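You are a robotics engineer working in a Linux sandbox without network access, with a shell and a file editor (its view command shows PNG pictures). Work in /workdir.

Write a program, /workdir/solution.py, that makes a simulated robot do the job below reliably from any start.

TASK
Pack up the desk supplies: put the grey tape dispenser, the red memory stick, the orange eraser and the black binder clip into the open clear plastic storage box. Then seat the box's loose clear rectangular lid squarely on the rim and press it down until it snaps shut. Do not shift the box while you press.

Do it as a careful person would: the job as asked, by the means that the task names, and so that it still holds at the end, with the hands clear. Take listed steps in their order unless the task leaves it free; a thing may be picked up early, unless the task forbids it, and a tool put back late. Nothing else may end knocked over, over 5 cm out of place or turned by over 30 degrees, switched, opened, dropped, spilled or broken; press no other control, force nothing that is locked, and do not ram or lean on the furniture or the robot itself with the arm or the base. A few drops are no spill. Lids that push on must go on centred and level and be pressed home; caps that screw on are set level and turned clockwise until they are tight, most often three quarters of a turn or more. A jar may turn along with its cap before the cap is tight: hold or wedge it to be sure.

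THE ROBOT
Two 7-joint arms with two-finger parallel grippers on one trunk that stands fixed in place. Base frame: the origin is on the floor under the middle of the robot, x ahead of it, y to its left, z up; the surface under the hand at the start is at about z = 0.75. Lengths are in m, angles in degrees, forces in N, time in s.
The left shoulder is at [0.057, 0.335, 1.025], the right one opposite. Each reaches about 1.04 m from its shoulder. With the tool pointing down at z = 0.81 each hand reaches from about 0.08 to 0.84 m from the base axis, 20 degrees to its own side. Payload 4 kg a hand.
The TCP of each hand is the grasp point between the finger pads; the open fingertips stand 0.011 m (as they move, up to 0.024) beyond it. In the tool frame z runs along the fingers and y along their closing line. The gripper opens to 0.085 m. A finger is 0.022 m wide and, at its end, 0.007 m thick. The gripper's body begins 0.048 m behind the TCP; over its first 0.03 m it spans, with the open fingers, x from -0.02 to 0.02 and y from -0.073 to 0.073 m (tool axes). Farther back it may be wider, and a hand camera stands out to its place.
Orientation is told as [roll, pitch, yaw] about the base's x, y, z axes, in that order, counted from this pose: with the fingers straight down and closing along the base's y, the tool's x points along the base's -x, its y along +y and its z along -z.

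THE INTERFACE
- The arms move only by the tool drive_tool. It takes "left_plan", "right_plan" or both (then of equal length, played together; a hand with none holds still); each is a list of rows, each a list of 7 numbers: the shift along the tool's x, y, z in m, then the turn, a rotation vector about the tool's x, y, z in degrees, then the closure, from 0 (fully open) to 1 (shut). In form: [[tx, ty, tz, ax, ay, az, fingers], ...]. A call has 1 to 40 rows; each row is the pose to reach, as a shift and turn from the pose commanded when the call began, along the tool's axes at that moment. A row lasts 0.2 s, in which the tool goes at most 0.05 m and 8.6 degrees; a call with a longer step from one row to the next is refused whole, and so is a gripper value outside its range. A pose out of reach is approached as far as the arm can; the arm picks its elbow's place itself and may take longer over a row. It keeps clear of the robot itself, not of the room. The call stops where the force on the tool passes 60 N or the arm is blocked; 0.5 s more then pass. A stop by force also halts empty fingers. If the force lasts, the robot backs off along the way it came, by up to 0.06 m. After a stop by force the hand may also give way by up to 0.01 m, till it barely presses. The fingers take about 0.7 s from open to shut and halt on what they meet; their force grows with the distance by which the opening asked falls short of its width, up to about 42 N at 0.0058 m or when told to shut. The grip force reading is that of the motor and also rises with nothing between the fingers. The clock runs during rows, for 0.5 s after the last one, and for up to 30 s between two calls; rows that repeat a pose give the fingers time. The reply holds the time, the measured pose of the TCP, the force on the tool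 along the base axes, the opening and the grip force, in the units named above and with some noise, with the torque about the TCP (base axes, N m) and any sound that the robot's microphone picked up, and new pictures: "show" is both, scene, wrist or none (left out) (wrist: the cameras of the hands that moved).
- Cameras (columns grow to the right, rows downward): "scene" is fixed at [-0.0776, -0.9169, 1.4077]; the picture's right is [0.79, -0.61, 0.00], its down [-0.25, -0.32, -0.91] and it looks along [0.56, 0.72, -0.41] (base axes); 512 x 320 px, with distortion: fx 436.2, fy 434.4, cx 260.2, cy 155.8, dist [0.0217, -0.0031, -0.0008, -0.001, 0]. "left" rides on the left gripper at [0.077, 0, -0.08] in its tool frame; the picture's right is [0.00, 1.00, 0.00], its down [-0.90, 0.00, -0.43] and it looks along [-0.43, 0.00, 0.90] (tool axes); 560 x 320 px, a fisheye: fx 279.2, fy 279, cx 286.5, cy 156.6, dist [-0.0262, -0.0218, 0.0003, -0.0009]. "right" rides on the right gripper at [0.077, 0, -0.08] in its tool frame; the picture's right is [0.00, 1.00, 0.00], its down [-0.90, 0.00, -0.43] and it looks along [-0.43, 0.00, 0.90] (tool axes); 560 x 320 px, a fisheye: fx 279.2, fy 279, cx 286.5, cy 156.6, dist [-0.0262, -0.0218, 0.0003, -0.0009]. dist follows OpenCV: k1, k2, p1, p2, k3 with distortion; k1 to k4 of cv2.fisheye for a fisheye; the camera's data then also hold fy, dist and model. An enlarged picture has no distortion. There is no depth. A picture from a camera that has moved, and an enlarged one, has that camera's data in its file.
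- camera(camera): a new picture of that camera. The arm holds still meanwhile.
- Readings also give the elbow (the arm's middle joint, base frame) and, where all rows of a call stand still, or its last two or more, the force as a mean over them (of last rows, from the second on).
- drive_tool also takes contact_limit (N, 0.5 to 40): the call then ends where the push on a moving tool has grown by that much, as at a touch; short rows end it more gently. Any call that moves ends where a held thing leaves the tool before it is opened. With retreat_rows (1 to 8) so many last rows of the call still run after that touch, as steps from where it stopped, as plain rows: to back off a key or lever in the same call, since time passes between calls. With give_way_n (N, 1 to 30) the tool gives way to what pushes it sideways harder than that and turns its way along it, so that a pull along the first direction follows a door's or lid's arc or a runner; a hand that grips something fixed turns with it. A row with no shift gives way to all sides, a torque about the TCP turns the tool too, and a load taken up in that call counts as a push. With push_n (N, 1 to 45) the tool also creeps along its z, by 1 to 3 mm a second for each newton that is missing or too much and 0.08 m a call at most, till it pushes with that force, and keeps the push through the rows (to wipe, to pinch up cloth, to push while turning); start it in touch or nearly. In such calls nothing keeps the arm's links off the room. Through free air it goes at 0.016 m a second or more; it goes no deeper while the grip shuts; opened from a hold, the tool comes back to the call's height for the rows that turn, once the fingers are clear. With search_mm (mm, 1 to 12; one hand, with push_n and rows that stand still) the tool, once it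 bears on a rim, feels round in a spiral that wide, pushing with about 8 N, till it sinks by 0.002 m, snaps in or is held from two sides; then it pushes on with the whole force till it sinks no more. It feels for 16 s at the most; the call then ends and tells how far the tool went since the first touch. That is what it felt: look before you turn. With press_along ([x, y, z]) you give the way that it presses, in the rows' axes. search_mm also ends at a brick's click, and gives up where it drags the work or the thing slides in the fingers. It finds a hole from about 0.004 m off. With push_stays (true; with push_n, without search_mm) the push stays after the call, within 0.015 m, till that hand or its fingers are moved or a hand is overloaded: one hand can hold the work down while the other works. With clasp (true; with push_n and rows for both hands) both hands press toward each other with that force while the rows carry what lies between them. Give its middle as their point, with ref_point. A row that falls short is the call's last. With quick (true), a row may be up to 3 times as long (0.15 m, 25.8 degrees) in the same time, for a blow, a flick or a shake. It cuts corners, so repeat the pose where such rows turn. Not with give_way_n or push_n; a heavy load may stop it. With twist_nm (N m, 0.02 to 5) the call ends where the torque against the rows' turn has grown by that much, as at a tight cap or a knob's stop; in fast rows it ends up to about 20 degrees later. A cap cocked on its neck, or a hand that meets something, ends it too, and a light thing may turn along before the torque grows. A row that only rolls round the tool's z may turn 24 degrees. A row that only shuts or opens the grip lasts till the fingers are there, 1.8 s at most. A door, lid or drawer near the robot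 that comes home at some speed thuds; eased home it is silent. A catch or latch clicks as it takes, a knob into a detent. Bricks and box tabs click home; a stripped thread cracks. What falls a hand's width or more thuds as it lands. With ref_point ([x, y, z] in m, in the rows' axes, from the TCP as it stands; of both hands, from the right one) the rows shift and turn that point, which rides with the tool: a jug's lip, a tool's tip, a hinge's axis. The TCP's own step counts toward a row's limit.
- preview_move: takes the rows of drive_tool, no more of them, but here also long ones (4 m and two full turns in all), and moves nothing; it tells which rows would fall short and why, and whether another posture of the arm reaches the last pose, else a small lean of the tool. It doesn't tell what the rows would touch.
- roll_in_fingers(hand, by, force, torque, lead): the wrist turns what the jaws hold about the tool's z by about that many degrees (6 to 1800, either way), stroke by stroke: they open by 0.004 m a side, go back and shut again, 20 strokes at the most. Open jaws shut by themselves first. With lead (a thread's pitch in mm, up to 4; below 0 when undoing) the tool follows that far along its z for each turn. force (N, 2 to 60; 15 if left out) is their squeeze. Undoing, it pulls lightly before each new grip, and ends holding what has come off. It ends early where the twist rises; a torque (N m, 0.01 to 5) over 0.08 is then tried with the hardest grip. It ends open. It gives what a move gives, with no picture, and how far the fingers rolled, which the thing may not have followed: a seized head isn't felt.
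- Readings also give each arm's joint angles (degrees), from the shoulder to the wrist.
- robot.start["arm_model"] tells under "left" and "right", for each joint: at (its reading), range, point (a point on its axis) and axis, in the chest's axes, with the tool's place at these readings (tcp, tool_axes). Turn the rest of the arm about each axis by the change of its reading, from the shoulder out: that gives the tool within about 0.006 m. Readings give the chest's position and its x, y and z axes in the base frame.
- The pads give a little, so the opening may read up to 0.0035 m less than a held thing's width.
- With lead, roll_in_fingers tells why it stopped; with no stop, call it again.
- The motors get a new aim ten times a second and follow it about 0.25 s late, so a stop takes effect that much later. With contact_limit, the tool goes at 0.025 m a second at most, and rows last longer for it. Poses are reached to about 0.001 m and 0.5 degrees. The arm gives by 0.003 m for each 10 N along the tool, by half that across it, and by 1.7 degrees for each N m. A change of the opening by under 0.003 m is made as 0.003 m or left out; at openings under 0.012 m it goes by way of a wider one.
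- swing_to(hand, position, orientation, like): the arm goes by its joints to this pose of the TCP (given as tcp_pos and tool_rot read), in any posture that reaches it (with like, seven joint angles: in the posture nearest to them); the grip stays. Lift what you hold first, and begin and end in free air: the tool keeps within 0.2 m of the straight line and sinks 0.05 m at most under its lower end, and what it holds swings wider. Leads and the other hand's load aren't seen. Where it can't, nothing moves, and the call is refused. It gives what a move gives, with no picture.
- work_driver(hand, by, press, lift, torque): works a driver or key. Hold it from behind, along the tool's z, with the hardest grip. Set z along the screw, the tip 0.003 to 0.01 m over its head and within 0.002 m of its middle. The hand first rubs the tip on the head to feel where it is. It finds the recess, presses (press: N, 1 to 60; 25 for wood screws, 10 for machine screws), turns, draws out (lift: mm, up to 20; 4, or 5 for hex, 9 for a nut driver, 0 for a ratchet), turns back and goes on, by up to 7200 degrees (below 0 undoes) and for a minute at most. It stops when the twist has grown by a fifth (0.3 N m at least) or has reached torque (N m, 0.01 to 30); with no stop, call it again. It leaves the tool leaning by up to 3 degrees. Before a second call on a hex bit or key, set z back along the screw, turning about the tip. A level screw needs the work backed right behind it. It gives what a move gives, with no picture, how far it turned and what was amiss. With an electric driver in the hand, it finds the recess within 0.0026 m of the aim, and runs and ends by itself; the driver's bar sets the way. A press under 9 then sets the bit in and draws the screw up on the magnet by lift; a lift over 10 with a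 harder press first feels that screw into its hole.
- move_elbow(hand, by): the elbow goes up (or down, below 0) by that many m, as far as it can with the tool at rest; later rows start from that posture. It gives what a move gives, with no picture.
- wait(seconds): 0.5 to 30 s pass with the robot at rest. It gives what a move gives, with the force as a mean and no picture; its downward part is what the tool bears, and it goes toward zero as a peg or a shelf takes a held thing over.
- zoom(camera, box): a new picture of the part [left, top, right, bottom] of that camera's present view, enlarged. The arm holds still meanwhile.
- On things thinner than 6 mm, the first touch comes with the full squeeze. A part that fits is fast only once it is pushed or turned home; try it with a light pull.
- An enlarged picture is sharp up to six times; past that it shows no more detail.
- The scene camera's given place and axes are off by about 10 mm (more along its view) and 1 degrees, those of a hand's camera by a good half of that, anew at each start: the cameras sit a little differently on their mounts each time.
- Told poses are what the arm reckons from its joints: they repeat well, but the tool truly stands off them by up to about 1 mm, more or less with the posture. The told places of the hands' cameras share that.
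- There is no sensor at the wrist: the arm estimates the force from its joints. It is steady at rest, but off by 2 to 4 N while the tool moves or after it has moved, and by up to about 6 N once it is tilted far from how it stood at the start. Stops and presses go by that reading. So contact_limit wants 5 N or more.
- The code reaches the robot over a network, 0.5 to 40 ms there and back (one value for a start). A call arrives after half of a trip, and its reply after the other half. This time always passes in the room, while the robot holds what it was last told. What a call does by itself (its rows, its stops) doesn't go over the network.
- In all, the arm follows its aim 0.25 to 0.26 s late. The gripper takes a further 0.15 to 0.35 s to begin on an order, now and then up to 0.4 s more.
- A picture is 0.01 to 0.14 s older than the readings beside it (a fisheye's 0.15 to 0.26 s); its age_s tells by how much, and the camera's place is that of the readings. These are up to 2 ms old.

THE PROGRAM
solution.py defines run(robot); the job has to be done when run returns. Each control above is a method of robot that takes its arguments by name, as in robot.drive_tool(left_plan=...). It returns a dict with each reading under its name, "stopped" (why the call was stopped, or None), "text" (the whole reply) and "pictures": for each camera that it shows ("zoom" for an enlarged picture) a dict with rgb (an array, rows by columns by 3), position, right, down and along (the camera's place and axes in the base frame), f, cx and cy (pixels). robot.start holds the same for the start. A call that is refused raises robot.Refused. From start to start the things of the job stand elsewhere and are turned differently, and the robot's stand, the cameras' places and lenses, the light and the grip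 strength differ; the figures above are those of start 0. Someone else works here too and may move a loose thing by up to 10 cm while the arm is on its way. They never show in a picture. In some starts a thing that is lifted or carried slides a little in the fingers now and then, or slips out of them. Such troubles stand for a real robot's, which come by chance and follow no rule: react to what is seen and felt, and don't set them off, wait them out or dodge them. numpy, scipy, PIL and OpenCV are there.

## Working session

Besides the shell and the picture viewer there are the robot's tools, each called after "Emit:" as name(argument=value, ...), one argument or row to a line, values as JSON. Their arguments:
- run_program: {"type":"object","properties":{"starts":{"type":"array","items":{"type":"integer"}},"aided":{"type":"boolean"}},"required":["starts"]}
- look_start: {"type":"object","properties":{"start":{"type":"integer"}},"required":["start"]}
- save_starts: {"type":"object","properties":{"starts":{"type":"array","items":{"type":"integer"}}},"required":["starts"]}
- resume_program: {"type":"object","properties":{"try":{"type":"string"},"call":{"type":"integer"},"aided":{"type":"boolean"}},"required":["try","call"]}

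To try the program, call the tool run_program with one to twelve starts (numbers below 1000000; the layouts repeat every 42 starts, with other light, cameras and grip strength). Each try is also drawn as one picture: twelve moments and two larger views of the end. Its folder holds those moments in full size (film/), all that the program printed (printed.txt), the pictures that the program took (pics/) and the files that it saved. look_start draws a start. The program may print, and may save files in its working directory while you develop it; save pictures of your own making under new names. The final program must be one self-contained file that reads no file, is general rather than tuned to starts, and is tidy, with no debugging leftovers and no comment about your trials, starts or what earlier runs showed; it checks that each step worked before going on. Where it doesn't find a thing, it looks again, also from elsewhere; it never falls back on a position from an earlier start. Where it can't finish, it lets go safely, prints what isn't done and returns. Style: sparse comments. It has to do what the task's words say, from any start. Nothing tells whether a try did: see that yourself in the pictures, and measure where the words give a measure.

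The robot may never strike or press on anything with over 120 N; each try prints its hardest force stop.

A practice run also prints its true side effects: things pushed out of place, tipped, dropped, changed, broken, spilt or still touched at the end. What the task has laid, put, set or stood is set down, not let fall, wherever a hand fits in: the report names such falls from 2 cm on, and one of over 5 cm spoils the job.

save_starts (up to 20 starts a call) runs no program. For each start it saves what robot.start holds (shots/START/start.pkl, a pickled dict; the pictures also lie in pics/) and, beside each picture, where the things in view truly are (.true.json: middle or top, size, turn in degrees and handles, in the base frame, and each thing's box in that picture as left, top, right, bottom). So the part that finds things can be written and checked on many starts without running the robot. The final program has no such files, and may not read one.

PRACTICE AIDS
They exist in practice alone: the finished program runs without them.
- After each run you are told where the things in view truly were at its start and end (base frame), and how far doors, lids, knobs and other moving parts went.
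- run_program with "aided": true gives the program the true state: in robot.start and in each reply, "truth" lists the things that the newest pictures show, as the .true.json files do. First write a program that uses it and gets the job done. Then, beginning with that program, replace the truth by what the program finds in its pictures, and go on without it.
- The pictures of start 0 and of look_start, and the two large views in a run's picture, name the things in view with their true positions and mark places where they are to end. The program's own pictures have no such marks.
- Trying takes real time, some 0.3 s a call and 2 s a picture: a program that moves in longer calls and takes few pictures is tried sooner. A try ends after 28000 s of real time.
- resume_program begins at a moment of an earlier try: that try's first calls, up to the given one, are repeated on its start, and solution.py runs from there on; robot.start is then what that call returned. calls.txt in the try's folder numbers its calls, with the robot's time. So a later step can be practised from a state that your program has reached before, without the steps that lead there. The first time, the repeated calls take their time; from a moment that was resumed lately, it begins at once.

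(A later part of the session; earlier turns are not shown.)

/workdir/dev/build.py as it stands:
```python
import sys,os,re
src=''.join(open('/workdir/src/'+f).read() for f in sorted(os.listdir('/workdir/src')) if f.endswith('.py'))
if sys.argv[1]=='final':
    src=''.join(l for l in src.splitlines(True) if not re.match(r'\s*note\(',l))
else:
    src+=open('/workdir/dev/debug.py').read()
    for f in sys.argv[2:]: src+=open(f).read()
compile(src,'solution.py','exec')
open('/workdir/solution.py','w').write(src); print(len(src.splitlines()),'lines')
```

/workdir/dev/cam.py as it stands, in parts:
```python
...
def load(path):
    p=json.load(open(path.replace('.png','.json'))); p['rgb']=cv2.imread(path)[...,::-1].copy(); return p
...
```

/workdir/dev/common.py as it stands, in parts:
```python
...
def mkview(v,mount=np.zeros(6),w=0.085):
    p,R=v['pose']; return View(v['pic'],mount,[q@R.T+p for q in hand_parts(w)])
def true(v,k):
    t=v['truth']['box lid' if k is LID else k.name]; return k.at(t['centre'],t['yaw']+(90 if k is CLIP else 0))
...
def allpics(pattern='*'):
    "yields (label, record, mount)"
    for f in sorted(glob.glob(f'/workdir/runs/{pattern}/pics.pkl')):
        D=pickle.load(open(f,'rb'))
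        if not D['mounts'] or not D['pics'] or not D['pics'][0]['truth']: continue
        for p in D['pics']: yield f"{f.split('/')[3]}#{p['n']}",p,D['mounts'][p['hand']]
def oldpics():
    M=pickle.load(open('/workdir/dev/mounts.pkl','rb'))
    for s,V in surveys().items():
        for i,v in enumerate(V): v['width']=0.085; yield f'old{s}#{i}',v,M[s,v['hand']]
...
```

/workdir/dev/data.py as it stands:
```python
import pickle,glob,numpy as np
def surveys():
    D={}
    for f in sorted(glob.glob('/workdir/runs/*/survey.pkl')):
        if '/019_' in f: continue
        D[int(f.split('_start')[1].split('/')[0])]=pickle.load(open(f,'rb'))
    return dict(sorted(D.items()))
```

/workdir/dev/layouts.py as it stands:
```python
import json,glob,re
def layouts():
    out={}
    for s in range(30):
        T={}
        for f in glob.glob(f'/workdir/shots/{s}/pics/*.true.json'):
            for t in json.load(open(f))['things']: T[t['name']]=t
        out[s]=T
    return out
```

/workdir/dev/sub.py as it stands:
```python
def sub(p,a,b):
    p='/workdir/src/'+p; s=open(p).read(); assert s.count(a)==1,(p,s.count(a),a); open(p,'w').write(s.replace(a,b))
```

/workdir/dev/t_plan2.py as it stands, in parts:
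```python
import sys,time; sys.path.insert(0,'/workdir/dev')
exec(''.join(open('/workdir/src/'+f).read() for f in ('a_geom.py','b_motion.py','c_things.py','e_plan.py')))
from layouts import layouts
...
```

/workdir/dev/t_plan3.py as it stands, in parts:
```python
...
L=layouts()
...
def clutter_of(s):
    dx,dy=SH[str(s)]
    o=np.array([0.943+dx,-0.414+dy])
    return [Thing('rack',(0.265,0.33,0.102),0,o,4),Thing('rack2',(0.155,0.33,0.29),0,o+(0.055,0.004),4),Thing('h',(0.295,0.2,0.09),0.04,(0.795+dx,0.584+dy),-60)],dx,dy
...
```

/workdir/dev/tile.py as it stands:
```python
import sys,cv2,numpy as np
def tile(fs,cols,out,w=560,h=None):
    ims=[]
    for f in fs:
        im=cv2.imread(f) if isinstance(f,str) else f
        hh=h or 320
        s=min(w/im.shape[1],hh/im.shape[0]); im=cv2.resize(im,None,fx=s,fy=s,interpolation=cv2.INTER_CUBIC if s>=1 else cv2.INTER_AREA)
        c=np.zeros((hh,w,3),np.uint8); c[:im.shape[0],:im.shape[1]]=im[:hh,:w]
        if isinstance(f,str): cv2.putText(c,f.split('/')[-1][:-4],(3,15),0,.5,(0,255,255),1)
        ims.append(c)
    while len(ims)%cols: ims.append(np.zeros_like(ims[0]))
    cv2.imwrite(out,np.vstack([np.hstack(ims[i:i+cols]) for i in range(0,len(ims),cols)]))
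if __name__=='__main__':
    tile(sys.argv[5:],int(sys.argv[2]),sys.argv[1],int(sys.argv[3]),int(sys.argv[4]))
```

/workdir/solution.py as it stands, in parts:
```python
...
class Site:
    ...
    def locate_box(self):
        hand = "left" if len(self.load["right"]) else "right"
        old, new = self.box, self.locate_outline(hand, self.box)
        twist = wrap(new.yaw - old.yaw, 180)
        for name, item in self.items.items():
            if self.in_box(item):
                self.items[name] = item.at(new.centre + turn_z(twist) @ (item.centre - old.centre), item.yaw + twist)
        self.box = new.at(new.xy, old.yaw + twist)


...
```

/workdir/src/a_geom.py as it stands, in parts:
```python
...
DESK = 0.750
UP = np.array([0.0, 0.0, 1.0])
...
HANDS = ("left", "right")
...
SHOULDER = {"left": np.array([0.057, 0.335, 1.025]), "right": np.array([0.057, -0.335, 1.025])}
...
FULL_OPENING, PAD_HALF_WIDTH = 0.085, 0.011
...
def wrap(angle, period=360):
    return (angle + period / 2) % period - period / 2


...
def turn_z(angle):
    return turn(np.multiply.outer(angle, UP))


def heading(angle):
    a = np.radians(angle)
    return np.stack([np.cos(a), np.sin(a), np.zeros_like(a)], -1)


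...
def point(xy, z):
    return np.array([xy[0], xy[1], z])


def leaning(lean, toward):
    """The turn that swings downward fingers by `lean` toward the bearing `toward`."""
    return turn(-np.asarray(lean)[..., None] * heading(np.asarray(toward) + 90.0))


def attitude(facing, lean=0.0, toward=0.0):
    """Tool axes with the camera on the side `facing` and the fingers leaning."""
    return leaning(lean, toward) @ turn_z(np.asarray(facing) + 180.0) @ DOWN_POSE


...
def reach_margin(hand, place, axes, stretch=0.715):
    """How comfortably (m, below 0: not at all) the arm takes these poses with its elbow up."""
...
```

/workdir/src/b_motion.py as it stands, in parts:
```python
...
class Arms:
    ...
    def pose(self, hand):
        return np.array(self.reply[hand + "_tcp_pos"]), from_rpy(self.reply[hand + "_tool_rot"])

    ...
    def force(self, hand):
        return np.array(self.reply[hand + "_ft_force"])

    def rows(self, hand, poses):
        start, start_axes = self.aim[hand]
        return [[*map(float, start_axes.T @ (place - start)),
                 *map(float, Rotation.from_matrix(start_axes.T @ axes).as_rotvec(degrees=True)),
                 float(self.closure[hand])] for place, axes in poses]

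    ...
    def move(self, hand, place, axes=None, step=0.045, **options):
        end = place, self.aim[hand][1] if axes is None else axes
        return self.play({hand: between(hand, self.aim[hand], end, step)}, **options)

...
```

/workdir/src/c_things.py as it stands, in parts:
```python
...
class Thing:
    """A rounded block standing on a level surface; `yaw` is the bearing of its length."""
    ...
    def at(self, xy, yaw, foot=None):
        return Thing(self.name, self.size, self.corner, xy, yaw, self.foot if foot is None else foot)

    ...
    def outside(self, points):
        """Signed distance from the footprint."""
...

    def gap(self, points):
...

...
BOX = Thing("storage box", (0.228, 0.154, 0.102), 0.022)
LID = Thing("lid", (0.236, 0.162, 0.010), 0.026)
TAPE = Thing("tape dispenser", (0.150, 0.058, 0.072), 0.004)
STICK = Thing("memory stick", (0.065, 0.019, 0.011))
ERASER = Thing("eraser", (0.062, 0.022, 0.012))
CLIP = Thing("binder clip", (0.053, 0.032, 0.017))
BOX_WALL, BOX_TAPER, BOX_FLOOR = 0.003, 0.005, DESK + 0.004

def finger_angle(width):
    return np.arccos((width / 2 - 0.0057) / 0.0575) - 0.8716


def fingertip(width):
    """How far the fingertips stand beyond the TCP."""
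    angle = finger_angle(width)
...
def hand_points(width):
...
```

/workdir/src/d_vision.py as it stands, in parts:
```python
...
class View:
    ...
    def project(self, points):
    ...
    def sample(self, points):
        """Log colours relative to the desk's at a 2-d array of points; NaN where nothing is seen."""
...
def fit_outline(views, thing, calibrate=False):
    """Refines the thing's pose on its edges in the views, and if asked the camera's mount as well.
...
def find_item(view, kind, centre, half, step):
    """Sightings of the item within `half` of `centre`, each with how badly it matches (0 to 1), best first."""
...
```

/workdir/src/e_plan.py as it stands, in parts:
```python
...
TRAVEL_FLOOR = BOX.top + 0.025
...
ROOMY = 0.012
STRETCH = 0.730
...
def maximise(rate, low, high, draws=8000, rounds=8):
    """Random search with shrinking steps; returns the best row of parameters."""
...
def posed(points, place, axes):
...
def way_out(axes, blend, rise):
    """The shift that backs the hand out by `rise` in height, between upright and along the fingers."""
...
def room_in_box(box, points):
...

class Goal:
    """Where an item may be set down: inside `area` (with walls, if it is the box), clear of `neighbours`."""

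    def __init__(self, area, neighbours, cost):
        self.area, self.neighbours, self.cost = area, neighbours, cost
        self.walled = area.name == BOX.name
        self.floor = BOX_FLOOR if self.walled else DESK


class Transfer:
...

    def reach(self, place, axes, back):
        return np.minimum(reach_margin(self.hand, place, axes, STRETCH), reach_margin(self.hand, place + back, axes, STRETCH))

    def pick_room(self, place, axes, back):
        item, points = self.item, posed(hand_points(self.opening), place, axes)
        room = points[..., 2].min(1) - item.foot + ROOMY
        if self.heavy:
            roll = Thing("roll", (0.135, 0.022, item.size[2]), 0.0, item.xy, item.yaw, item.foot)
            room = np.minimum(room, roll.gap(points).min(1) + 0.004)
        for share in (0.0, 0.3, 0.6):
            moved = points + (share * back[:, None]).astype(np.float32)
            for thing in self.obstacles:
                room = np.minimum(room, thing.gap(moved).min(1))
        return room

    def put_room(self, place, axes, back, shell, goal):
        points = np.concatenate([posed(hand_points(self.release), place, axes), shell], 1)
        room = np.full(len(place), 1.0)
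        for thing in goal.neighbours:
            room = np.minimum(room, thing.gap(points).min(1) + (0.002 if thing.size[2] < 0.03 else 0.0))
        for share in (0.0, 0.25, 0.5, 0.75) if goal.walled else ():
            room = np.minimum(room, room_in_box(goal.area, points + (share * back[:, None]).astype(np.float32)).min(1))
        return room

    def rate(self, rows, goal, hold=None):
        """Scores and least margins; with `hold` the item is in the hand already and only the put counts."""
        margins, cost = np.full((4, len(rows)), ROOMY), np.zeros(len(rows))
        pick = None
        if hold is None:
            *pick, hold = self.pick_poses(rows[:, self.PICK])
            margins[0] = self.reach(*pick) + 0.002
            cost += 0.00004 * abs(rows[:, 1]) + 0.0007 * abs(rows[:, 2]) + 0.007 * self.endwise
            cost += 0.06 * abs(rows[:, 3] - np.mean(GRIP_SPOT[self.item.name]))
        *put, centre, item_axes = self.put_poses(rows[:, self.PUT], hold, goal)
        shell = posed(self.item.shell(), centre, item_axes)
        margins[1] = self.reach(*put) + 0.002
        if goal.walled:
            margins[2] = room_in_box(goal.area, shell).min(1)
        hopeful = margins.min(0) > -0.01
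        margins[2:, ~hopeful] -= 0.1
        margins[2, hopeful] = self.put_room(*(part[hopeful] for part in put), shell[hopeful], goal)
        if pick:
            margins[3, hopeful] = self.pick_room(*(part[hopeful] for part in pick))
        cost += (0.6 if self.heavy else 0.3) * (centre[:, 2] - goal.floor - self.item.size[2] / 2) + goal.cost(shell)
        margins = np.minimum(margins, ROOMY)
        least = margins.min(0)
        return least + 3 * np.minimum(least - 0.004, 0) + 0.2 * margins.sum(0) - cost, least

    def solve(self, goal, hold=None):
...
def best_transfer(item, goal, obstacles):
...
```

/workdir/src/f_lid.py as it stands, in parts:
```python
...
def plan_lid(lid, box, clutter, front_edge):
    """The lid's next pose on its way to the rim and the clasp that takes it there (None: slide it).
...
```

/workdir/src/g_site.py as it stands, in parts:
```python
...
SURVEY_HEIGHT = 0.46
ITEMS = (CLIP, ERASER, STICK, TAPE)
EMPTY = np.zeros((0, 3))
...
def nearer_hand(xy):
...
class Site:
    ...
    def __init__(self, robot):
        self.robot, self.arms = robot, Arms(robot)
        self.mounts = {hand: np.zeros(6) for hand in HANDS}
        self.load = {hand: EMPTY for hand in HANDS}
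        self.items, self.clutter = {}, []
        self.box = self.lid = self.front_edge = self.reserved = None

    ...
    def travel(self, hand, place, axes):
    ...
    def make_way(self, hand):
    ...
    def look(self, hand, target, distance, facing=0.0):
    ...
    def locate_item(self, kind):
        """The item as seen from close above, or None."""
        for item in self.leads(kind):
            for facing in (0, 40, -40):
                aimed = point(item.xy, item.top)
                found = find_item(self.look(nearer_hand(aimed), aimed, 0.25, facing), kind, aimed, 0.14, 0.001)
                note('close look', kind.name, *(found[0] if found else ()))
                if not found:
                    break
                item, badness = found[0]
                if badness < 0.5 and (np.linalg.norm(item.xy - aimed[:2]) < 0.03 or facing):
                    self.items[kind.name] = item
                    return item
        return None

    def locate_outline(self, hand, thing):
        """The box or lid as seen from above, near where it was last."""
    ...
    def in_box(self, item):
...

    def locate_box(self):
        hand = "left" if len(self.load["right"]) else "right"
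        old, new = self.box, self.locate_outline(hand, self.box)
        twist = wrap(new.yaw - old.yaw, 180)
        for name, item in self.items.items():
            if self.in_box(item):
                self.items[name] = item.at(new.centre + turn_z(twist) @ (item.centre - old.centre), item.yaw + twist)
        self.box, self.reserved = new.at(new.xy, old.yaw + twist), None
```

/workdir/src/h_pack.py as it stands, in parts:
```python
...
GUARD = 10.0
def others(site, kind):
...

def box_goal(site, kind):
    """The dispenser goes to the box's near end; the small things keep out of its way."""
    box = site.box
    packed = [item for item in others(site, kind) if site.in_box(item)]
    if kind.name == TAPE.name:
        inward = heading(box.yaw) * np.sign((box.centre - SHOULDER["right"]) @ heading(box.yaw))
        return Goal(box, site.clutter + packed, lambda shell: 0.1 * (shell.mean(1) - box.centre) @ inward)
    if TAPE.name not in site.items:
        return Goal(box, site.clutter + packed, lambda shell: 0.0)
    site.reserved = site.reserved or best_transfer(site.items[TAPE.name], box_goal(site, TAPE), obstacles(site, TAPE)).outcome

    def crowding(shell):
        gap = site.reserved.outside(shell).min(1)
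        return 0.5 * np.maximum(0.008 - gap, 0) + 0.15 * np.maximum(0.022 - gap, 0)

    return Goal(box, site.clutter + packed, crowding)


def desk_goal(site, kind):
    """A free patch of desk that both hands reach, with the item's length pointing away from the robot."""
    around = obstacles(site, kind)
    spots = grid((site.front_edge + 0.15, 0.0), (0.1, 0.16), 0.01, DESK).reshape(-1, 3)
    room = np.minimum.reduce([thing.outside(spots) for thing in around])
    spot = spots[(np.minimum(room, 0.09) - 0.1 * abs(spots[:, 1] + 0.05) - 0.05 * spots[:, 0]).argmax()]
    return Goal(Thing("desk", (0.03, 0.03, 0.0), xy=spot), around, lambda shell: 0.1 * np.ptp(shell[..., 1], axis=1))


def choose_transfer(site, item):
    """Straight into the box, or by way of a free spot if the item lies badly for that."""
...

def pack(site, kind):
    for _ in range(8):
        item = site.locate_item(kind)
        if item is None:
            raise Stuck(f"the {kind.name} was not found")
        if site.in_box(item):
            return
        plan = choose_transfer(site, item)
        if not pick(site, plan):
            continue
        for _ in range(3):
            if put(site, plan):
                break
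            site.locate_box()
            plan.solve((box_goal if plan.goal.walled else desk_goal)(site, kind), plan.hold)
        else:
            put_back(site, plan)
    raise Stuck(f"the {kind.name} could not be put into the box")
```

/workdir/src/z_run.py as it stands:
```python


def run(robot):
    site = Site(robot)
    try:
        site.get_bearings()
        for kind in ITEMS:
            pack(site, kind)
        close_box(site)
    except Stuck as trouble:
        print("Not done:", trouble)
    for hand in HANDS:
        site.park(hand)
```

```bash
cd /workdir; python - <<'E'
import json
sh={str(s):(0,0) for s in range(30)}
sh.update({str(k):v for k,v in {1:(.05,0),2:(.05,.05),4:(.05,0),6:(0,.05),7:(.05,-.05),9:(.05,0),10:(.05,0),15:(.05,0)}.items()})
json.dump(sh,open('dev/shifts.json','w'))
E
cat > dev/t_lid.py <<'E'
__name__='x'
exec(open('/workdir/dev/t_plan3.py').read())
best=[0]
def note(*a,**k):
    if a[0]=='lid plan': best[0]=a[1]
for s in eval(sys.argv[1]):
    T=L[s]; t0=time.time(); cl,dx,dy=clutter_of(s)
    box=BOX.at(T[BOX.name]['centre'],T[BOX.name]['yaw']); lid=LID.at((0.82+dx,0.22+dy),90)
    txt=f'{s:2d} {box.xy} {box.yaw%180:4.0f}:'
    for k in range(6):
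        st=plan_lid(lid,box,cl,0.475+dx)
        if st is None: txt+=f' NONE'; break
        lid=st[0]; txt+=f' [{best[0]*1e3:.0f}]'
        txt+=f'drag{lid.xy.round(2)}' if st[1] is None else f'{"seat" if lid.foot>0.8 else lid.xy.round(2)} y{lid.yaw%180:.0f}{"X" if st[1][0] else ""} {st[1][1]["left"]:.0f}/{st[1][1]["right"]:.0f}'
        if lid.foot>0.8: break
    print(txt,f'{time.time()-t0:.0f}s',flush=True)
E
export OMP_NUM_THREADS=1; (python dev/t_plan3.py "range(30)" > /tmp/a.txt 2>&1 &) ; python dev/t_lid.py "range(30)"; sleep 45; cat /tmp/a.txt
```

```text
 0 [ 0.768 -0.091]   76: [14]drag[0.74 0.23] [20]seat y76 21/33 0s
 1 [ 0.756 -0.127]    5: [2]drag[0.79 0.18] [8][0.64 0.18] y120 9/27 [20]seat y5X 21/9 1s
 2 [ 0.839 -0.005]   53: [2]drag[0.79 0.28] [8][0.72 0.23] y60 21/42 [20]seat y53 42/30 0s
 3 [ 0.771 -0.091]  103: [8]drag[0.69 0.2 ] [14]seat y103 15/24 0s
 4 [ 0.79 -0.05]   41: [-3]drag[0.79 0.25] [3][0.72 0.2 ] y60 24/39 [15]seat y41 42/24 0s
 5 [ 0.721 -0.039]  148: [-5]drag[0.69 0.28] [1][0.69 0.3 ] y120 12/33 [14]drag[0.59 0.23] [20]seat y148X 24/0 1s
 6 [ 0.757 -0.032]  144: [-2]drag[0.74 0.28] [4][0.59 0.25] y60 18/42 [16]seat y144X 39/27 0s
 7 [ 0.73  -0.109]  157: [0]drag[0.72 0.23] [7][0.64 0.2 ] y135 0/24 [19]seat y157X 24/24 0s
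 8 [ 0.833 -0.086]   86: [4]drag[0.79 0.23] [9]seat y86 27/33 1s
 9 [ 0.83  -0.099]   24: NONE 0s
10 [ 0.82  -0.133]  178: [0]drag[0.77 0.2 ] [6][0.64 0.15] y120 6/27 [19]seat y178X 36/21 1s
11 [ 0.793 -0.102]   15: [-8]drag[0.79 0.2 ] [-3][0.64 0.18] y120 9/30 [10]seat y15X 24/15 1s
12 [ 0.761 -0.063]   27: [-10][0.62 0.18] y30 15/39 [2]seat y27X 9/21 0s
13 [ 0.748 -0.036]   93: [14]drag[0.69 0.28] [20]seat y93 15/30 0s
14 [ 0.768 -0.08 ]  178: [2]drag[0.72 0.23] [8][0.59 0.23] y135 0/24 [20]seat y178X 24/15 1s
15 [ 0.84  -0.139]   68: [2]drag[0.84 0.2 ] [8][0.74 0.15] y45 27/42 [20]seat y68 42/33 1s
16 [ 0.653 -0.137]   87: [14]drag[0.72 0.23] [20]seat y87 15/21 0s
17 [0.573 0.017]  171: [-3]drag[0.82 0.18] [2][0.59 0.25] y45 27/30 [15]drag[0.59 0.28] [20]seat y171X 0/24 0s
18 [ 0.738 -0.055]  155: [-1]drag[0.66 0.25] [5][0.59 0.25] y135 0/21 [18]seat y155X 24/0 0s
19 [ 0.801 -0.068]  130: [1]drag[0.74 0.23] [7][0.59 0.23] y45 18/36 [19]seat y130X 42/24 1s
20 [0.752 0.008]    2: [-5]drag[0.56 0.25] [2][0.62 0.28] y30 0/0 [20]seat y2X 9/24 0s
21 [ 0.588 -0.091]  177: [2]drag[0.77 0.23] [8][0.64 0.18] y30 21/30 [20]seat y177X 3/18 1s
22 [ 0.785 -0.089]    6: [2]drag[0.74 0.2 ] [8][0.59 0.2 ] y120 3/24 [20]seat y6X 24/15 1s
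23 [ 0.671 -0.053]   69: [13]drag[0.69 0.3 ] [20]seat y69 18/36 0s
24 [ 0.775 -0.09 ]  172: [2]drag[0.72 0.23] [8][0.59 0.23] y135 0/27 [20]seat y172X 24/15 1s
25 [ 0.779 -0.031]  158: [-4]drag[0.69 0.28] [3][0.59 0.23] y120 9/24 [15]seat y158X 24/9 0s
26 [0.731 0.005]   91: [11]drag[0.56 0.4 ] [20]seat y91 9/30 0s
27 [ 0.807 -0.024]  102: [13]drag[0.69 0.3 ] [20]seat y102 18/30 0s
28 [ 0.711 -0.122]   22: [-6][0.66 0.15] y30 15/36 [6]seat y22X 6/18 0s
29 [ 0.79 -0.07]    5: [2]drag[0.72 0.23] [8][0.59 0.23] y135 0/27 [20]seat y5X 24/18 1s
 0 bin l m 12 t38 o -7 | era r m 12 t30 o 23 | mem r m 12 t31 o -2 | tap r m  7 t 8 o -4 | 2s
 1 bin l m 11 t33 o 14 | era r m  8 t20 o  9 | mem l m 10 t31 o  6 | tap r m  7 t 7 o  5 | 1s
 2 bin l m  5 t33 o -6 | era l m  6 t33 o  5 | Rl(12) mem r m  9 t37 o  3 | tap r m  7 t18 o-28 | 5s
 3 bin r m 12 t28 o  5 | era rE m 10 t12 o 12 | mem l m  8 t27 o -9 | tap r m  5 t12 o -9 | 2s
 4 bin l m 12 t27 o  1 | era lE m 12 t17 o  5 | mem r m 12 t39 o  0 | tap r m  6 t 9 o -0 | 2s
 5 bin r m 12 t25 o -3 | era lE m 12 t13 o  8 | mem l m 10 t35 o  5 | tap r m  5 t 0 o  3 | 2s
 6 bin l m 12 t25 o  1 | era r m  8 t31 o 12 | mem l m  8 t23 o  8 | tap r m  4 t12 o -1 | 1s
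 7 bin l m 12 t27 o 18 | era r m 12 t31 o  2 | Rl(12) mem r m  8 t28 o  9 | tap r m  7 t 9 o-18 | 2s
 8 bin r m  8 t29 o  8 | era rE m 10 t25 o 13 | Rl(12) mem r m 10 t28 o -9 | tap r m  4 t17 o-14 | 5s
 9 Rl(12) bin r m 12 t35 o -6 | era l m  8 t37 o  5 | mem l m  9 t34 o  3 | tap r m  6 t11 o-12 | 2s
10 Rl(12) bin r m 12 t30 o  0 | Rr(-3) era rE m 12 t29 o  6 | mem r m 11 t28 o -4 | tap r m  6 t 9 o -5 | 4s
11 Rl(12) bin r m 12 t28 o -2 | era rE m 12 t22 o  7 | mem r m  8 t28 o  4 | tap r m  6 t 8 o  1 | 3s
12 bin l m 12 t31 o 12 | era r m  7 t21 o  3 | mem l m  9 t28 o  5 | tap r m  7 t12 o  2 | 1s
13 bin r m 12 t35 o  3 | Rr(12) era lE m 12 t26 o  9 | mem l m 12 t23 o-11 | tap r m  5 t14 o-15 | 6s
14 bin r m 12 t 6 o  9 | era r m  6 t24 o  9 | mem r m  9 t30 o  4 | tap r m  7 t 4 o  7 | 1s
15 Rl(12) bin r m 12 t34 o  0 | era rE m 12 t30 o  9 | Rl(12) mem r m  9 t26 o -9 | tap r m  4 t19 o-20 | 3s
16 bin r m 12 t33 o  6 | era rE m 12 t 3 o  6 | Rl(12) mem r m 11 t38 o 10 | tap r m  6 t 1 o  4 | 3s
17 bin l m 12 t 5 o  9 | era r m 11 t18 o  6 | mem l m 10 t19 o  7 | tap r m  8 t 3 o  7 | 2s
18 bin l m 12 t25 o -3 | era r m  9 t33 o 10 | mem l m 12 t23 o -2 | tap r m  6 t12 o -5 | 2s
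19 bin l m 12 t36 o -9 | era lE m 12 t33 o 16 | mem l m  5 t28 o  6 | tap r m  4 t15 o -2 | 2s
20 bin l m 12 t14 o 10 | era r m 10 t37 o 11 | mem l m  8 t39 o  7 | tap r m  6 t12 o  2 | 1s
21 bin l m 12 t22 o 11 | era r m 11 t23 o 11 | mem r m  9 t32 o  6 | tap r m  7 t 0 o  8 | 2s
22 bin l m 10 t36 o -8 | Rr(12) era rE m 12 t11 o  5 | mem l m 12 t27 o -1 | tap r m  4 t11 o -5 | 4s
```

```bash
cd /workdir; cat > dev/t4.py <<'E'
exec(open('/workdir/dev/common.py').read())
import itertools
C=[]
for lab,p,m in itertools.chain(oldpics(),allpics()):
    t=p['truth'].get(TAPE.name)
    if not t or t['centre'][2]>0.79: continue
    T=true(p,TAPE); cam=np.array(p['pic']['position']); d=turn_z(-T.yaw)@(cam-T.centre)
    if abs(d[1])<0.6*d[2] or np.linalg.norm(d)>0.42: continue
    v=mkview(p,m,p['width'])
    u,z=np.meshgrid(np.arange(-0.1,0.1,0.0005),np.arange(0.1,-0.01,-0.0005))
    P=point(T.xy,DESK)+u[...,None]*heading(T.yaw)+z[...,None]*UP+np.sign(d[1])*0.027*heading(T.yaw+90)
    if np.isnan(v.sample(P)).mean()>0.15: continue
    im=cv2.remap(np.array(p['pic']['rgb']),v.project(P).astype(np.float32),None,cv2.INTER_LINEAR)[...,::-1]
    im=np.clip((im/255.)**0.7*255,0,255).astype(np.uint8).copy()
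    for a in np.arange(0,0.1,0.01): cv2.line(im,(0,int(round((0.1-a)*2000))),(400 if a in (0,0.05) else 40,int(round((0.1-a)*2000))),(0,200,0),1)
    for a in (-0.075,0,0.075): cv2.line(im,(int((a+0.1)*2000),190),(int((a+0.1)*2000),220),(0,200,0),1)
    C.append((abs(d[1])/np.linalg.norm(d)**2,im))
C.sort(key=lambda c:-c[0]); print(len(C))
tile([c[1] for c in C[:6]],3,'/workdir/viz/p.png',400,220)
E
OMP_NUM_THREADS=1 python dev/t4.py; python -c "
import json
for t in json.load(open('/workdir/shots/0/pics/000_scene.true.json'))['things']: print(t)" | cut -c1-400
```

```text
1
{'name': 'tape dispenser', 'centre': [0.507, -0.267, 0.786], 'size': [0.15, 0.058, 0.072], 'yaw': 55.0, 'tilt': 0, 'foot_top_z': [0.75, 0.822], 'box': [268, 229, 298, 283]}
{'name': 'storage box', 'centre': [0.768, -0.091, 0.801], 'size': [0.228, 0.154, 0.102], 'yaw': -104.0, 'tilt': 0, 'foot_top_z': [0.75, 0.852], 'box': [273, 155, 352, 222]}
{'name': 'memory stick', 'centre': [0.518, 0.179, 0.755], 'size': [0.065, 0.019, 0.011], 'yaw': 144.0, 'tilt': 0, 'foot_top_z': [0.75, 0.761], 'box': [182, 187, 203, 193]}
{'name': 'eraser', 'centre': [0.588, -0.011, 0.756], 'size': [0.062, 0.022, 0.012], 'yaw': 78.0, 'tilt': 0, 'foot_top_z': [0.75, 0.762], 'box': [238, 201, 254, 215]}
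{'name': 'binder clip', 'centre': [0.578, 0.447, 0.758], 'size': [0.032, 0.053, 0.017], 'yaw': -168.0, 'tilt': 0, 'foot_top_z': [0.75, 0.767], 'box': [162, 152, 175, 162]}
```

View /workdir/viz/p.png

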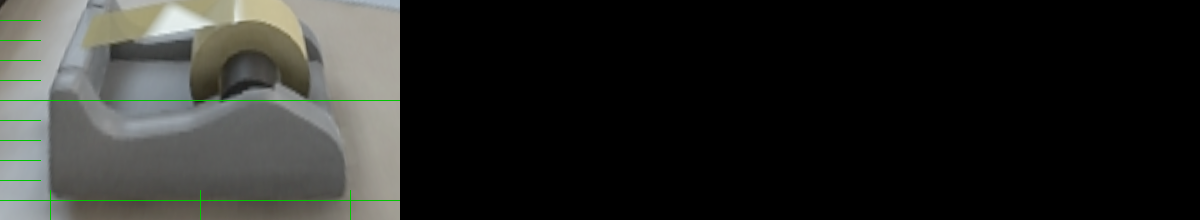

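```bash
cd /workdir; cat > dev/t_B.py <<'E'
__name__='x'
exec(open('/workdir/dev/t_plan3.py').read())
def parts(it): return [Thing('b',(0.15,0.058,0.056),0.004,it.xy,it.yaw,it.foot),Thing('r',(0.135,0.022,0.072),0,it.xy,it.yaw,it.foot)]
for s in eval(sys.argv[1]):
    T=L[s]; t0=time.time()
    mk=lambda k:k.at(T[k.name]['centre'],T[k.name]['yaw']+(90 if k is CLIP else 0))
    cl,dx,dy=clutter_of(s); box=mk(BOX); lid=LID.at((0.82+dx,0.22+dy),90)
    away=box.centre-SHOULDER['right']
    U=heading(box.yaw)*np.sign(away@heading(box.yaw)); V=heading(box.yaw+90)*np.sign(away@heading(box.yaw+90))
    txt=f'{s:2d} {box.xy} {box.yaw%180:3.0f}'
    for v in (-0.036,0.036):
        items={k.name:mk(k) for k in (STICK,ERASER,CLIP)}
        packed=parts(TAPE.at(box.centre+v*V-0.015*U,box.yaw,BOX_FLOOR)); txt+=' ||'
        for k in (STICK,ERASER,CLIP):
            it=items.pop(k.name); goal=Goal(box,cl+packed,lambda sh:0.0)
            t=best_transfer(it,goal,[box,lid]+cl+list(items.values())); r=''
            if t.margin<0.005:
                r=f'({t.margin*1e3:.0f})'
                t=max((best_transfer(k.at((0.55,0.0),y),goal,[]) for y in (0,90)),key=lambda t:t.score)
            packed.append(t.outcome)
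            txt+=f' {r}{t.hand[0]}{"E" if t.endwise else ""}{t.margin*1e3:.0f} t{np.hypot(*t.row[0,8:10]):.0f}'
    print(txt,f'{time.time()-t0:.0f}s',flush=True)
E
export OMP_NUM_THREADS=1; (python dev/t_B.py "range(15,30)" > /tmp/a.txt 2>&1 &) ; python dev/t_B.py "range(15)"; sleep 10; cat /tmp/a.txt
```

```text
 0 [ 0.768 -0.091]  76 || r6 t20 r7 t12 l9 t32 || r8 t21 r7 t13 l10 t31 3s
 1 [ 0.756 -0.127]   5 || l5 t25 r8 t26 r7 t28 || l6 t22 r7 t16 r8 t10 2s
 2 [ 0.839 -0.005]  53 || (4)r5 t23 l7 t27 (-2)l9 t29 || (4)r5 t29 (4)l5 t29 (0)r6 t32 6s
 3 [ 0.771 -0.091] 103 || l5 t25 r6 t18 l10 t37 || l5 t20 r7 t3 r7 t15 2s
 4 [ 0.79 -0.05]  41 || r9 t35 r9 t27 l11 t27 || r6 t20 r7 t10 (4)r7 t34 4s
 5 [ 0.721 -0.039] 148 || l5 t16 r11 t28 l10 t24 || l9 t28 r7 t1 l11 t36 4s
 6 [ 0.757 -0.032] 144 || l6 t12 r7 t12 l6 t26 || l9 t35 r7 t18 l11 t15 2s
 7 [ 0.73  -0.109] 157 || l7 t30 r7 t10 l6 t31 || l6 t20 r7 t10 (4)r11 t28 3s
 8 [ 0.833 -0.086]  86 || l6 t30 r8 t27 r9 t29 || (4)r9 t32 r7 t22 r6 t25 4s
 9 [ 0.83  -0.099]  24 || r5 t19 r8 t26 l6 t39 || r5 t24 r7 t17 (1)r10 t32 4s
10 [ 0.82  -0.133] 178 || r6 t23 (-3)r7 t16 (2)r8 t37 || r7 t26 (-3)r7 t21 (4)r9 t34 8s
11 [ 0.793 -0.102]  15 || r6 t20 r10 t26 (4)r8 t17 || r8 t26 r7 t13 l8 t18 4s
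12 [ 0.761 -0.063]  27 || l9 t29 r7 t9 l11 t36 || l6 t28 r8 t20 l6 t22 2s
13 [ 0.748 -0.036]  93 || l7 t18 r7 t4 l10 t24 || l6 t11 r8 t24 l9 t22 4s
14 [ 0.768 -0.08 ] 178 || r8 t31 r7 t16 l9 t28 || r6 t20 r7 t7 r9 t22 3s
15 [ 0.84  -0.139]  68 || (-3)r7 t23 r7 t10 (-3)r9 t20 || (-5)r5 t25 r7 t25 (-2)r9 t25 4s
16 [ 0.653 -0.137]  87 || l7 t27 r7 t16 r10 t29 || l6 t13 r8 t28 l8 t27 3s
17 [0.573 0.017] 171 || l8 t23 r7 t1 l11 t16 || l5 t3 r7 t13 l11 t33 3s
18 [ 0.738 -0.055] 155 || l6 t23 r10 t28 r11 t32 || l5 t15 l8 t30 r9 t18 3s
19 [ 0.801 -0.068] 130 || l5 t19 r9 t31 l7 t33 || l6 t21 r6 t15 l6 t30 3s
20 [0.752 0.008]   2 || l12 t29 l7 t11 l8 t29 || l12 t36 r7 t10 l9 t28 3s
21 [ 0.588 -0.091] 177 || l6 t3 r8 t20 l10 t21 || r11 t39 r7 t7 l10 t11 3s
22 [ 0.785 -0.089]   6 || r8 t25 r7 t18 l6 t34 || r5 t14 r11 t30 l6 t28 3s
23 [ 0.671 -0.053]  69 || l8 t25 rE12 t6 l7 t29 || l12 t29 r7 t1 l8 t11 3s
24 [ 0.775 -0.09 ] 172 || l6 t20 r10 t29 l6 t31 || l6 t27 r7 t20 l6 t28 3s
25 [ 0.779 -0.031] 158 || (-1)r6 t9 r7 t21 (5)l5 t29 || (-1)l11 t37 r7 t21 l9 t25 4s
26 [0.731 0.005]  91 || l7 t20 r7 t9 l7 t24 || l6 t15 r7 t14 l8 t17 2s
27 [ 0.807 -0.024] 102 || l7 t33 r7 t2 (5)r8 t34 || l5 t20 r8 t26 l7 t34 4s
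28 [ 0.711 -0.122]  22 || r6 t6 r7 t8 r10 t17 || r9 t27 rE12 t1 r7 t25 4s
29 [ 0.79 -0.07]   5 || r10 t28 rE12 t12 l5 t30 || r5 t11 r7 t18 (3)r7 t34 5s
```

```bash
cd /workdir; PYTHONPATH=dev python - <<'E'
from sub import sub
sub('c_things.py','''def finger_angle(width):''','''def blocks(item):
    """The item's shape; the dispenser is a low base with a cutter, a hump and a roll on it."""
    if item.name != TAPE.name:
        return [item]
    return [Thing(item.name, size, 0.003, item.centre + ahead * heading(item.yaw), item.yaw, item.foot)
            for ahead, size in ((0.0, (0.150, 0.058, 0.037)), (-0.063, (0.024, 0.058, 0.060)),
                                (0.034, (0.056, 0.058, 0.054)), (-0.004, (0.130, 0.022, 0.072)))]


def finger_angle(width):''')
sub('e_plan.py','''            roll = Thing("roll", (0.135, 0.022, item.size[2]), 0.0, item.xy, item.yaw, item.foot)
            room = np.minimum(room, roll.gap(points).min(1) + 0.004)
''','''            room = np.minimum(room, blocks(item)[-1].gap(points).min(1) + 0.004)
''')
sub('e_plan.py','''    def reach(self, place, axes, back):
        return np.minimum(reach_margin(self.hand, place, axes, STRETCH), reach_margin(self.hand, place + back, axes, STRETCH))

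''','')
sub('e_plan.py','margins[0] = self.reach(*pick) + 0.002','margins[0] = reach_in_and_out(self.hand, *pick)')
sub('e_plan.py','margins[1] = self.reach(*put) + 0.002','margins[1] = reach_in_and_out(self.hand, *put)')
sub('e_plan.py','''        margins = np.minimum(margins, ROOMY)
        least = margins.min(0)
        return least + 3 * np.minimum(least - 0.004, 0) + 0.2 * margins.sum(0) - cost, least
''','''        return worth(margins) - cost, margins.min(0)
''')
sub('e_plan.py','''        room = np.full(len(place), 1.0)
        for thing in goal.neighbours:
            room = np.minimum(room, thing.gap(points).min(1) + (0.002 if thing.size[2] < 0.03 else 0.0))
        for share in (0.0, 0.25, 0.5, 0.75) if goal.walled else ():
            room = np.minimum(room, room_in_box(goal.area, points + (share * back[:, None]).astype(np.float32)).min(1))
        return room
''','''        return clearance(points, back, goal.neighbours, goal.area if goal.walled else None)
''')
sub('e_plan.py','''        for share in (0.0, 0.3, 0.6):
            moved = points + (share * back[:, None]).astype(np.float32)
            for thing in self.obstacles:
                room = np.minimum(room, thing.gap(moved).min(1))
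        return room
''','''        return np.minimum(room, clearance(points, back, self.obstacles))
''')
sub('e_plan.py','''class Goal:''','''def clearance(points, back, things, box=None):
    """The least gap to the things and to the box's walls from inside, while the points back out."""
    room = np.ones(len(points))
    for share in (0.0, 0.15, 0.3, 0.5, 0.75):
        moved = points + (share * back[:, None]).astype(np.float32)
        for thing in things:
            if share * (TRAVEL_FLOOR - DESK) < thing.size[2]:
                room = np.minimum(room, thing.gap(moved).min(1))
        if box:
            room = np.minimum(room, room_in_box(box, moved).min(1))
    return room


def reach_in_and_out(hand, place, axes, back):
    return np.minimum(reach_margin(hand, place, axes, STRETCH), reach_margin(hand, place + back, axes, STRETCH)) + 0.002


def worth(margins):
    margins = np.minimum(margins, ROOMY)
    least = margins.min(0)
    return least + 3 * np.minimum(least - 0.004, 0) + 0.2 * margins.sum(0)


class Goal:''')
open('/workdir/src/e_plan.py','a').write('''

class Nudge:
    """One way to push the packed dispenser to a long wall with the sides of the fingers."""

    OPENING = 0.02
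    ASIDE = 0.037

    def __init__(self, hand, item, box, side, neighbours):
        self.hand, self.item, self.box, self.neighbours = hand, item, box, neighbours
        self.way = side * heading(box.yaw + 90.0)
        self.distance = self.ASIDE - (item.centre - box.centre) @ self.way
        self.outcome = item.at(item.centre + self.distance * self.way, item.yaw + wrap(box.yaw - item.yaw, 180))
        row = maximise(lambda rows: self.rate(rows)[0], (0, -35, -30, 0.002, 0.004, 0), (1, 35, 30, 0.03, 0.018, 1), 2000, 6)[None]
        self.score, self.margin = (float(value[0]) for value in self.rate(row))
        self.start, self.end, self.axes, self.back = (part[0] for part in self.poses(row))
        self.row = row

    def poses(self, rows):
        flip, along, across, run_up, height, blend = rows.T
        yaw = self.box.yaw + 0 * flip
        axes = leaning(along, yaw) @ attitude(yaw + 90 + 180 * (flip > 0.5), across, yaw + 90)
        tips = axes[:, :, 2] * (fingertip(self.OPENING) - 0.01)
        points = posed(hand_points(self.OPENING), -tips, axes)
        lift = height - points[..., 2].min(1)
        low = points[..., 2] + lift[:, None] < blocks(self.item)[0].size[2]
        behind = np.where(low, points @ self.way, -1).max(1) + self.item.size[1] / 2
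        end = point(self.outcome.xy, BOX_FLOOR) - tips + lift[:, None] * UP - behind[:, None] * self.way
        return end - (self.distance + run_up[:, None]) * self.way, end, axes, way_out(axes, blend, TRAVEL_FLOOR - BOX_FLOOR)

    def rate(self, rows):
        start, end, axes, back = self.poses(rows)
        before, after = (posed(hand_points(self.OPENING), place, axes) for place in (start, end))
        margins = np.array([reach_in_and_out(self.hand, start, axes, back), reach_in_and_out(self.hand, end, axes, 0 * back),
                            clearance(before, back, blocks(self.item) + self.neighbours, self.box),
                            np.minimum.reduce([part.gap(after).min(1) + 0.006 for part in blocks(self.outcome)[1:]]
                                              + [room_in_box(self.box, after).min(1)])])
        return worth(margins) - 0.00005 * abs(rows[:, 1]) - 0.1 * rows[:, 4], margins.min(0)
''')
s=open('/workdir/src/h_pack.py').read()
a=s.index('def box_goal'); b=s.index('def desk_goal')
s=s[:a]+'''def box_goal(site, kind):
    box = site.box
    packed = [part for item in others(site, kind) if site.in_box(item) for part in blocks(item)]
    if kind.name == TAPE.name:
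        return Goal(box, site.clutter + packed, lambda shell: 0.1 * np.ptp(shell @ heading(box.yaw + 90.0), axis=1) - 0.006)
    return Goal(box, site.clutter + packed, lambda shell: 0.0)


'''+s[b:]
open('/workdir/src/h_pack.py','w').write(s)
sub('g_site.py','ITEMS = (CLIP, ERASER, STICK, TAPE)','ITEMS = (TAPE, STICK, ERASER, CLIP)')
sub('g_site.py',' = self.reserved = None',' = None')
sub('g_site.py','self.box, self.reserved = new.at(new.xy, old.yaw + twist), None','self.box = new.at(new.xy, old.yaw + twist)')
E
cat > dev/t_N.py <<'E'
__name__='x'
exec(open('/workdir/dev/t_plan3.py').read())
for s in eval(sys.argv[1]):
    T=L[s]; t0=time.time()
    mk=lambda k:k.at(T[k.name]['centre'],T[k.name]['yaw']+(90 if k is CLIP else 0))
    cl,dx,dy=clutter_of(s)
    site=types.SimpleNamespace(box=mk(BOX),lid=LID.at((0.82+dx,0.22+dy),90),items={k.name:mk(k) for k in ITEMS},clutter=cl,front_edge=0.478+dx)
    site.in_box=lambda it:site.box.outside(it.centre)<0
    t=choose_transfer(site,site.items[TAPE.name]); it=t.outcome; box=site.box
    txt=f'{s:2d} {box.xy} {box.yaw%180:3.0f} tape {"" if t.goal.walled else "RELAY"} {t.hand[0]} m{t.margin*1e3:.0f} t{np.hypot(*t.row[0,8:10]):2.0f} yaw{wrap(it.yaw-box.yaw,180):3.0f} uv{((it.centre-box.centre)@turn_z(box.yaw))[:2].round(3)*1000} |'
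    for h in HANDS:
        for side in (1,-1):
            n=Nudge(h,it,box,side,cl); txt+=f' {h[0]}{"far" if n.way@(box.centre-SHOULDER["right"])>0 else "near"} {n.margin*1e3:.0f} ({n.row[0,1]:.0f},{n.row[0,2]:.0f})'
    print(txt,f'{time.time()-t0:.0f}s',flush=True)
E
export OMP_NUM_THREADS=1; (python dev/t_N.py "range(15,30)" > /tmp/a.txt 2>&1 &) ; python dev/t_N.py "range(15)"; sleep 5; cat /tmp/a.txt
```

```text
 0 [ 0.768 -0.091]  76 tape  r m6 t 1 yaw -0 uv[7. 2.] | lfar -3 (27,11) lnear -2 (19,24) rfar 6 (-8,2) rnear 5 (-8,11) 2s
 1 [ 0.756 -0.127]   5 tape  r m6 t 0 yaw  0 uv[2. 1.] | lfar 2 (32,-9) lnear 2 (23,-6) rfar 5 (5,4) rnear 4 (8,-3) 2s
 2 [ 0.839 -0.005]  53 tape  r m5 t 8 yaw  0 uv[-11.  -6.] | lnear -6 (10,-29) lfar -6 (21,-17) rnear -1 (27,-9) rfar 4 (19,-8) 2s
 3 [ 0.771 -0.091] 103 tape  r m4 t10 yaw  0 uv[ -1. -10.] | lnear 1 (-18,-20) lfar 6 (-23,-7) rnear 1 (-11,-18) rfar 6 (-2,-7) 2s
 4 [ 0.79 -0.05]  41 tape  r m6 t 0 yaw  1 uv[23.  2.] | lnear 0 (17,-24) lfar -4 (35,-8) rnear 4 (23,2) rfar 4 (16,-2) 2s
 5 [ 0.721 -0.039] 148 tape  r m6 t 1 yaw  0 uv[-14.  -1.] | lnear 4 (-13,3) lfar 4 (-12,-4) rnear 3 (9,-20) rfar 5 (-1,-4) 2s
 6 [ 0.757 -0.032] 144 tape  r m5 t 6 yaw -0 uv[16. -6.] | lnear 3 (-10,-16) lfar 6 (-14,2) rnear 4 (-9,-13) rfar 6 (-8,-3) 2s
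 7 [ 0.73  -0.109] 157 tape  r m6 t 0 yaw  0 uv[ 8. -0.] | lfar 2 (19,-9) lnear 3 (19,-6) rfar 5 (-2,2) rnear 3 (15,-3) 2s
 8 [ 0.833 -0.086]  86 tape  r m4 t18 yaw  0 uv[-14. -16.] | lnear -13 (-33,-29) lfar -2 (-30,-18) rnear -4 (23,-22) rfar 6 (18,-11) 2s
 9 [ 0.83  -0.099]  24 tape  r m5 t 3 yaw  0 uv[-5. -3.] | lfar -8 (-35,10) lnear -4 (-35,24) rfar 3 (-17,1) rnear 5 (-20,-3) 2s
10 [ 0.82  -0.133] 178 tape  r m6 t 1 yaw  1 uv[10.  2.] | lfar -1 (35,-17) lnear 2 (35,-5) rfar 5 (15,3) rnear 4 (20,-2) 2s
11 [ 0.793 -0.102]  15 tape  r m6 t 0 yaw  0 uv[21.  0.] | lnear -4 (-19,9) lfar 1 (-16,22) rnear 5 (-9,2) rfar 6 (-9,-1) 2s
12 [ 0.761 -0.063]  27 tape  r m6 t 1 yaw  0 uv[1. 0.] | lnear 3 (11,-20) lfar 4 (30,-2) rnear 5 (9,-2) rfar 6 (8,-0) 2s
13 [ 0.748 -0.036]  93 tape  r m5 t 6 yaw -0 uv[-13.  -6.] | lnear 3 (-11,-19) lfar 6 (-18,-5) rnear 3 (-9,-19) rfar 6 (0,-6) 2s
14 [ 0.768 -0.08 ] 178 tape  r m7 t 1 yaw -0 uv[-4.  0.] | lfar 3 (30,-1) lnear 4 (20,-2) rfar 6 (7,-1) rnear 5 (9,6) 2s
15 [ 0.84  -0.139]  68 tape  r m5 t 9 yaw  2 uv[13.  4.] | lfar -17 (9,29) lnear -59 (26,30) rfar 4 (-17,6) rnear -1 (-24,12) 2s
16 [ 0.653 -0.137]  87 tape  r m6 t 0 yaw -0 uv[0. 0.] | lnear 5 (-9,-13) lfar 5 (-11,-2) rnear 6 (-7,-0) rfar 6 (-5,-0) 2s
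17 [0.573 0.017] 171 tape  r m6 t 0 yaw -0 uv[2. 0.] | lfar 6 (-7,-0) lnear 6 (-6,-0) rfar 6 (-6,0) rnear 6 (-6,-0) 2s
18 [ 0.738 -0.055] 155 tape  r m6 t 0 yaw  0 uv[20.  0.] | lnear 6 (-9,1) lfar 5 (-10,3) rnear 5 (-8,-7) rfar 6 (-5,-0) 2s
19 [ 0.801 -0.068] 130 tape  r m4 t 9 yaw  2 uv[15. -9.] | lnear 1 (-18,-19) lfar 5 (-20,-6) rnear 1 (-17,-18) rfar 6 (-16,-7) 2s
20 [0.752 0.008]   2 tape  r m6 t 1 yaw -0 uv[-2. -1.] | lfar 5 (10,-9) lnear 6 (9,-2) rfar 5 (10,2) rnear 5 (13,6) 2s
21 [ 0.588 -0.091] 177 tape  r m6 t 0 yaw -0 uv[19. -0.] | lfar 6 (7,0) lnear 6 (7,0) rfar 6 (6,-1) rnear 6 (6,-0) 2s
22 [ 0.785 -0.089]   6 tape  r m6 t 1 yaw  0 uv[-9.  1.] | lnear 2 (-30,0) lfar 1 (-33,10) rnear 4 (-16,5) rfar 4 (-11,-3) 2s
23 [ 0.671 -0.053]  69 tape  r m6 t 1 yaw -0 uv[5. 1.] | lnear 5 (-9,-10) lfar 6 (-7,-0) rnear 5 (10,4) rfar 6 (-6,0) 2s
24 [ 0.775 -0.09 ] 172 tape  r m6 t 0 yaw  0 uv[ 6. -0.] | lnear 3 (-19,5) lfar 2 (-29,0) rnear 4 (-15,4) rfar 5 (-6,-4) 2s
25 [ 0.779 -0.031] 158 tape  r m5 t 4 yaw  0 uv[20.  4.] | lfar 4 (21,-2) lnear 1 (20,-2) rfar 5 (15,6) rnear 0 (22,10) 2s
26 [0.731 0.005]  91 tape  r m6 t 4 yaw -1 uv[-8. -4.] | lnear 2 (9,-21) lfar 5 (-4,-5) rnear 4 (9,-12) rfar 6 (6,-4) 2s
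27 [ 0.807 -0.024] 102 tape  r m5 t23 yaw  2 uv[  3. -20.] | lnear -5 (-22,-17) lfar 6 (-16,-13) rnear -8 (12,-28) rfar 5 (6,-15) 3s
28 [ 0.711 -0.122]  22 tape  r m6 t 1 yaw -0 uv[-5. -1.] | lfar 4 (-27,2) lnear 3 (-11,20) rfar 6 (-6,-1) rnear 6 (-6,-2) 2s
29 [ 0.79 -0.07]   5 tape  r m6 t 0 yaw  0 uv[ 4. -0.] | lnear 4 (-24,2) lfar 3 (-32,4) rnear 4 (-13,-3) rfar 5 (-10,-2) 2s
```

```bash
cd /workdir; PYTHONPATH=dev python - <<'E'
from sub import sub
sub('e_plan.py','''        self.row = row
''','')
sub('g_site.py','''                found = find_item(self.look(nearer_hand(aimed), aimed, 0.25, facing), kind, aimed, 0.14, 0.001)
''','''                view = self.look(nearer_hand(aimed), aimed, 0.25, facing)
                found = find_item(view, kind, aimed, 0.14, 0.001)
''')
sub('g_site.py','''                    self.items[kind.name] = item
                    return item
''','''                    if self.in_box(item):
                        self.follow_box(view)
                    self.items[kind.name] = item
                    return item
''')
sub('g_site.py','''    def locate_box(self):
        hand = "left" if len(self.load["right"]) else "right"
        old, new = self.box, self.locate_outline(hand, self.box)
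        twist''','''    def locate_box(self):
        self.shift_box(self.locate_outline("left" if len(self.load["right"]) else "right", self.box))

    def follow_box(self, view):
        box, quality = fit_outline([view], self.box)
        note('follow box', box, quality)
        if quality > 0.45:
            self.shift_box(box)
        else:
            self.locate_box()

    def shift_box(self, new):
        old = self.box
        twist''')
open('/workdir/src/h_pack.py','a').write('''

def make_room(site):
    """Pushes the dispenser to one side of the box, which leaves the small things a strip of floor."""
    arms = site.arms
    for _ in range(3):
        item, box = site.items[TAPE.name], site.box
        note('room', item, (item.centre - box.centre) @ turn_z(box.yaw), wrap(item.yaw - box.yaw, 180))
        if abs((item.centre - box.centre) @ heading(box.yaw + 90.0)) > Nudge.ASIDE - 0.007:
            return
        plans = [Nudge(hand, item, box, side, site.clutter) for hand, side in product(HANDS, (1, -1))]
        plan = max(plans, key=lambda plan: plan.score - 0.05 * plan.distance)
        note('nudge', plan.hand, plan.margin, plan.distance)
        if plan.margin < 0:
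            return
        hand = plan.hand
        site.make_way(hand)
        arms.closure[hand] = 1 - Nudge.OPENING / FULL_OPENING
        if site.travel(hand, plan.start + plan.back, plan.axes):
            if arms.move(hand, plan.start, plan.axes, step=0.01, contact_limit=GUARD):
                arms.move(hand, plan.end, step=0.005, contact_limit=GUARD)
                note('nudged', arms.pose(hand)[0] - plan.end, arms.force(hand))
                arms.move(hand, plan.start, step=0.02)
            arms.move(hand, plan.start + plan.back, step=0.02)
        site.locate_item(TAPE)
''')
sub('z_run.py','''            pack(site, kind)
''','''            pack(site, kind)
            if kind is TAPE:
                make_room(site)
''')
E
python dev/build.py dev
```

```text
1502 lines
```

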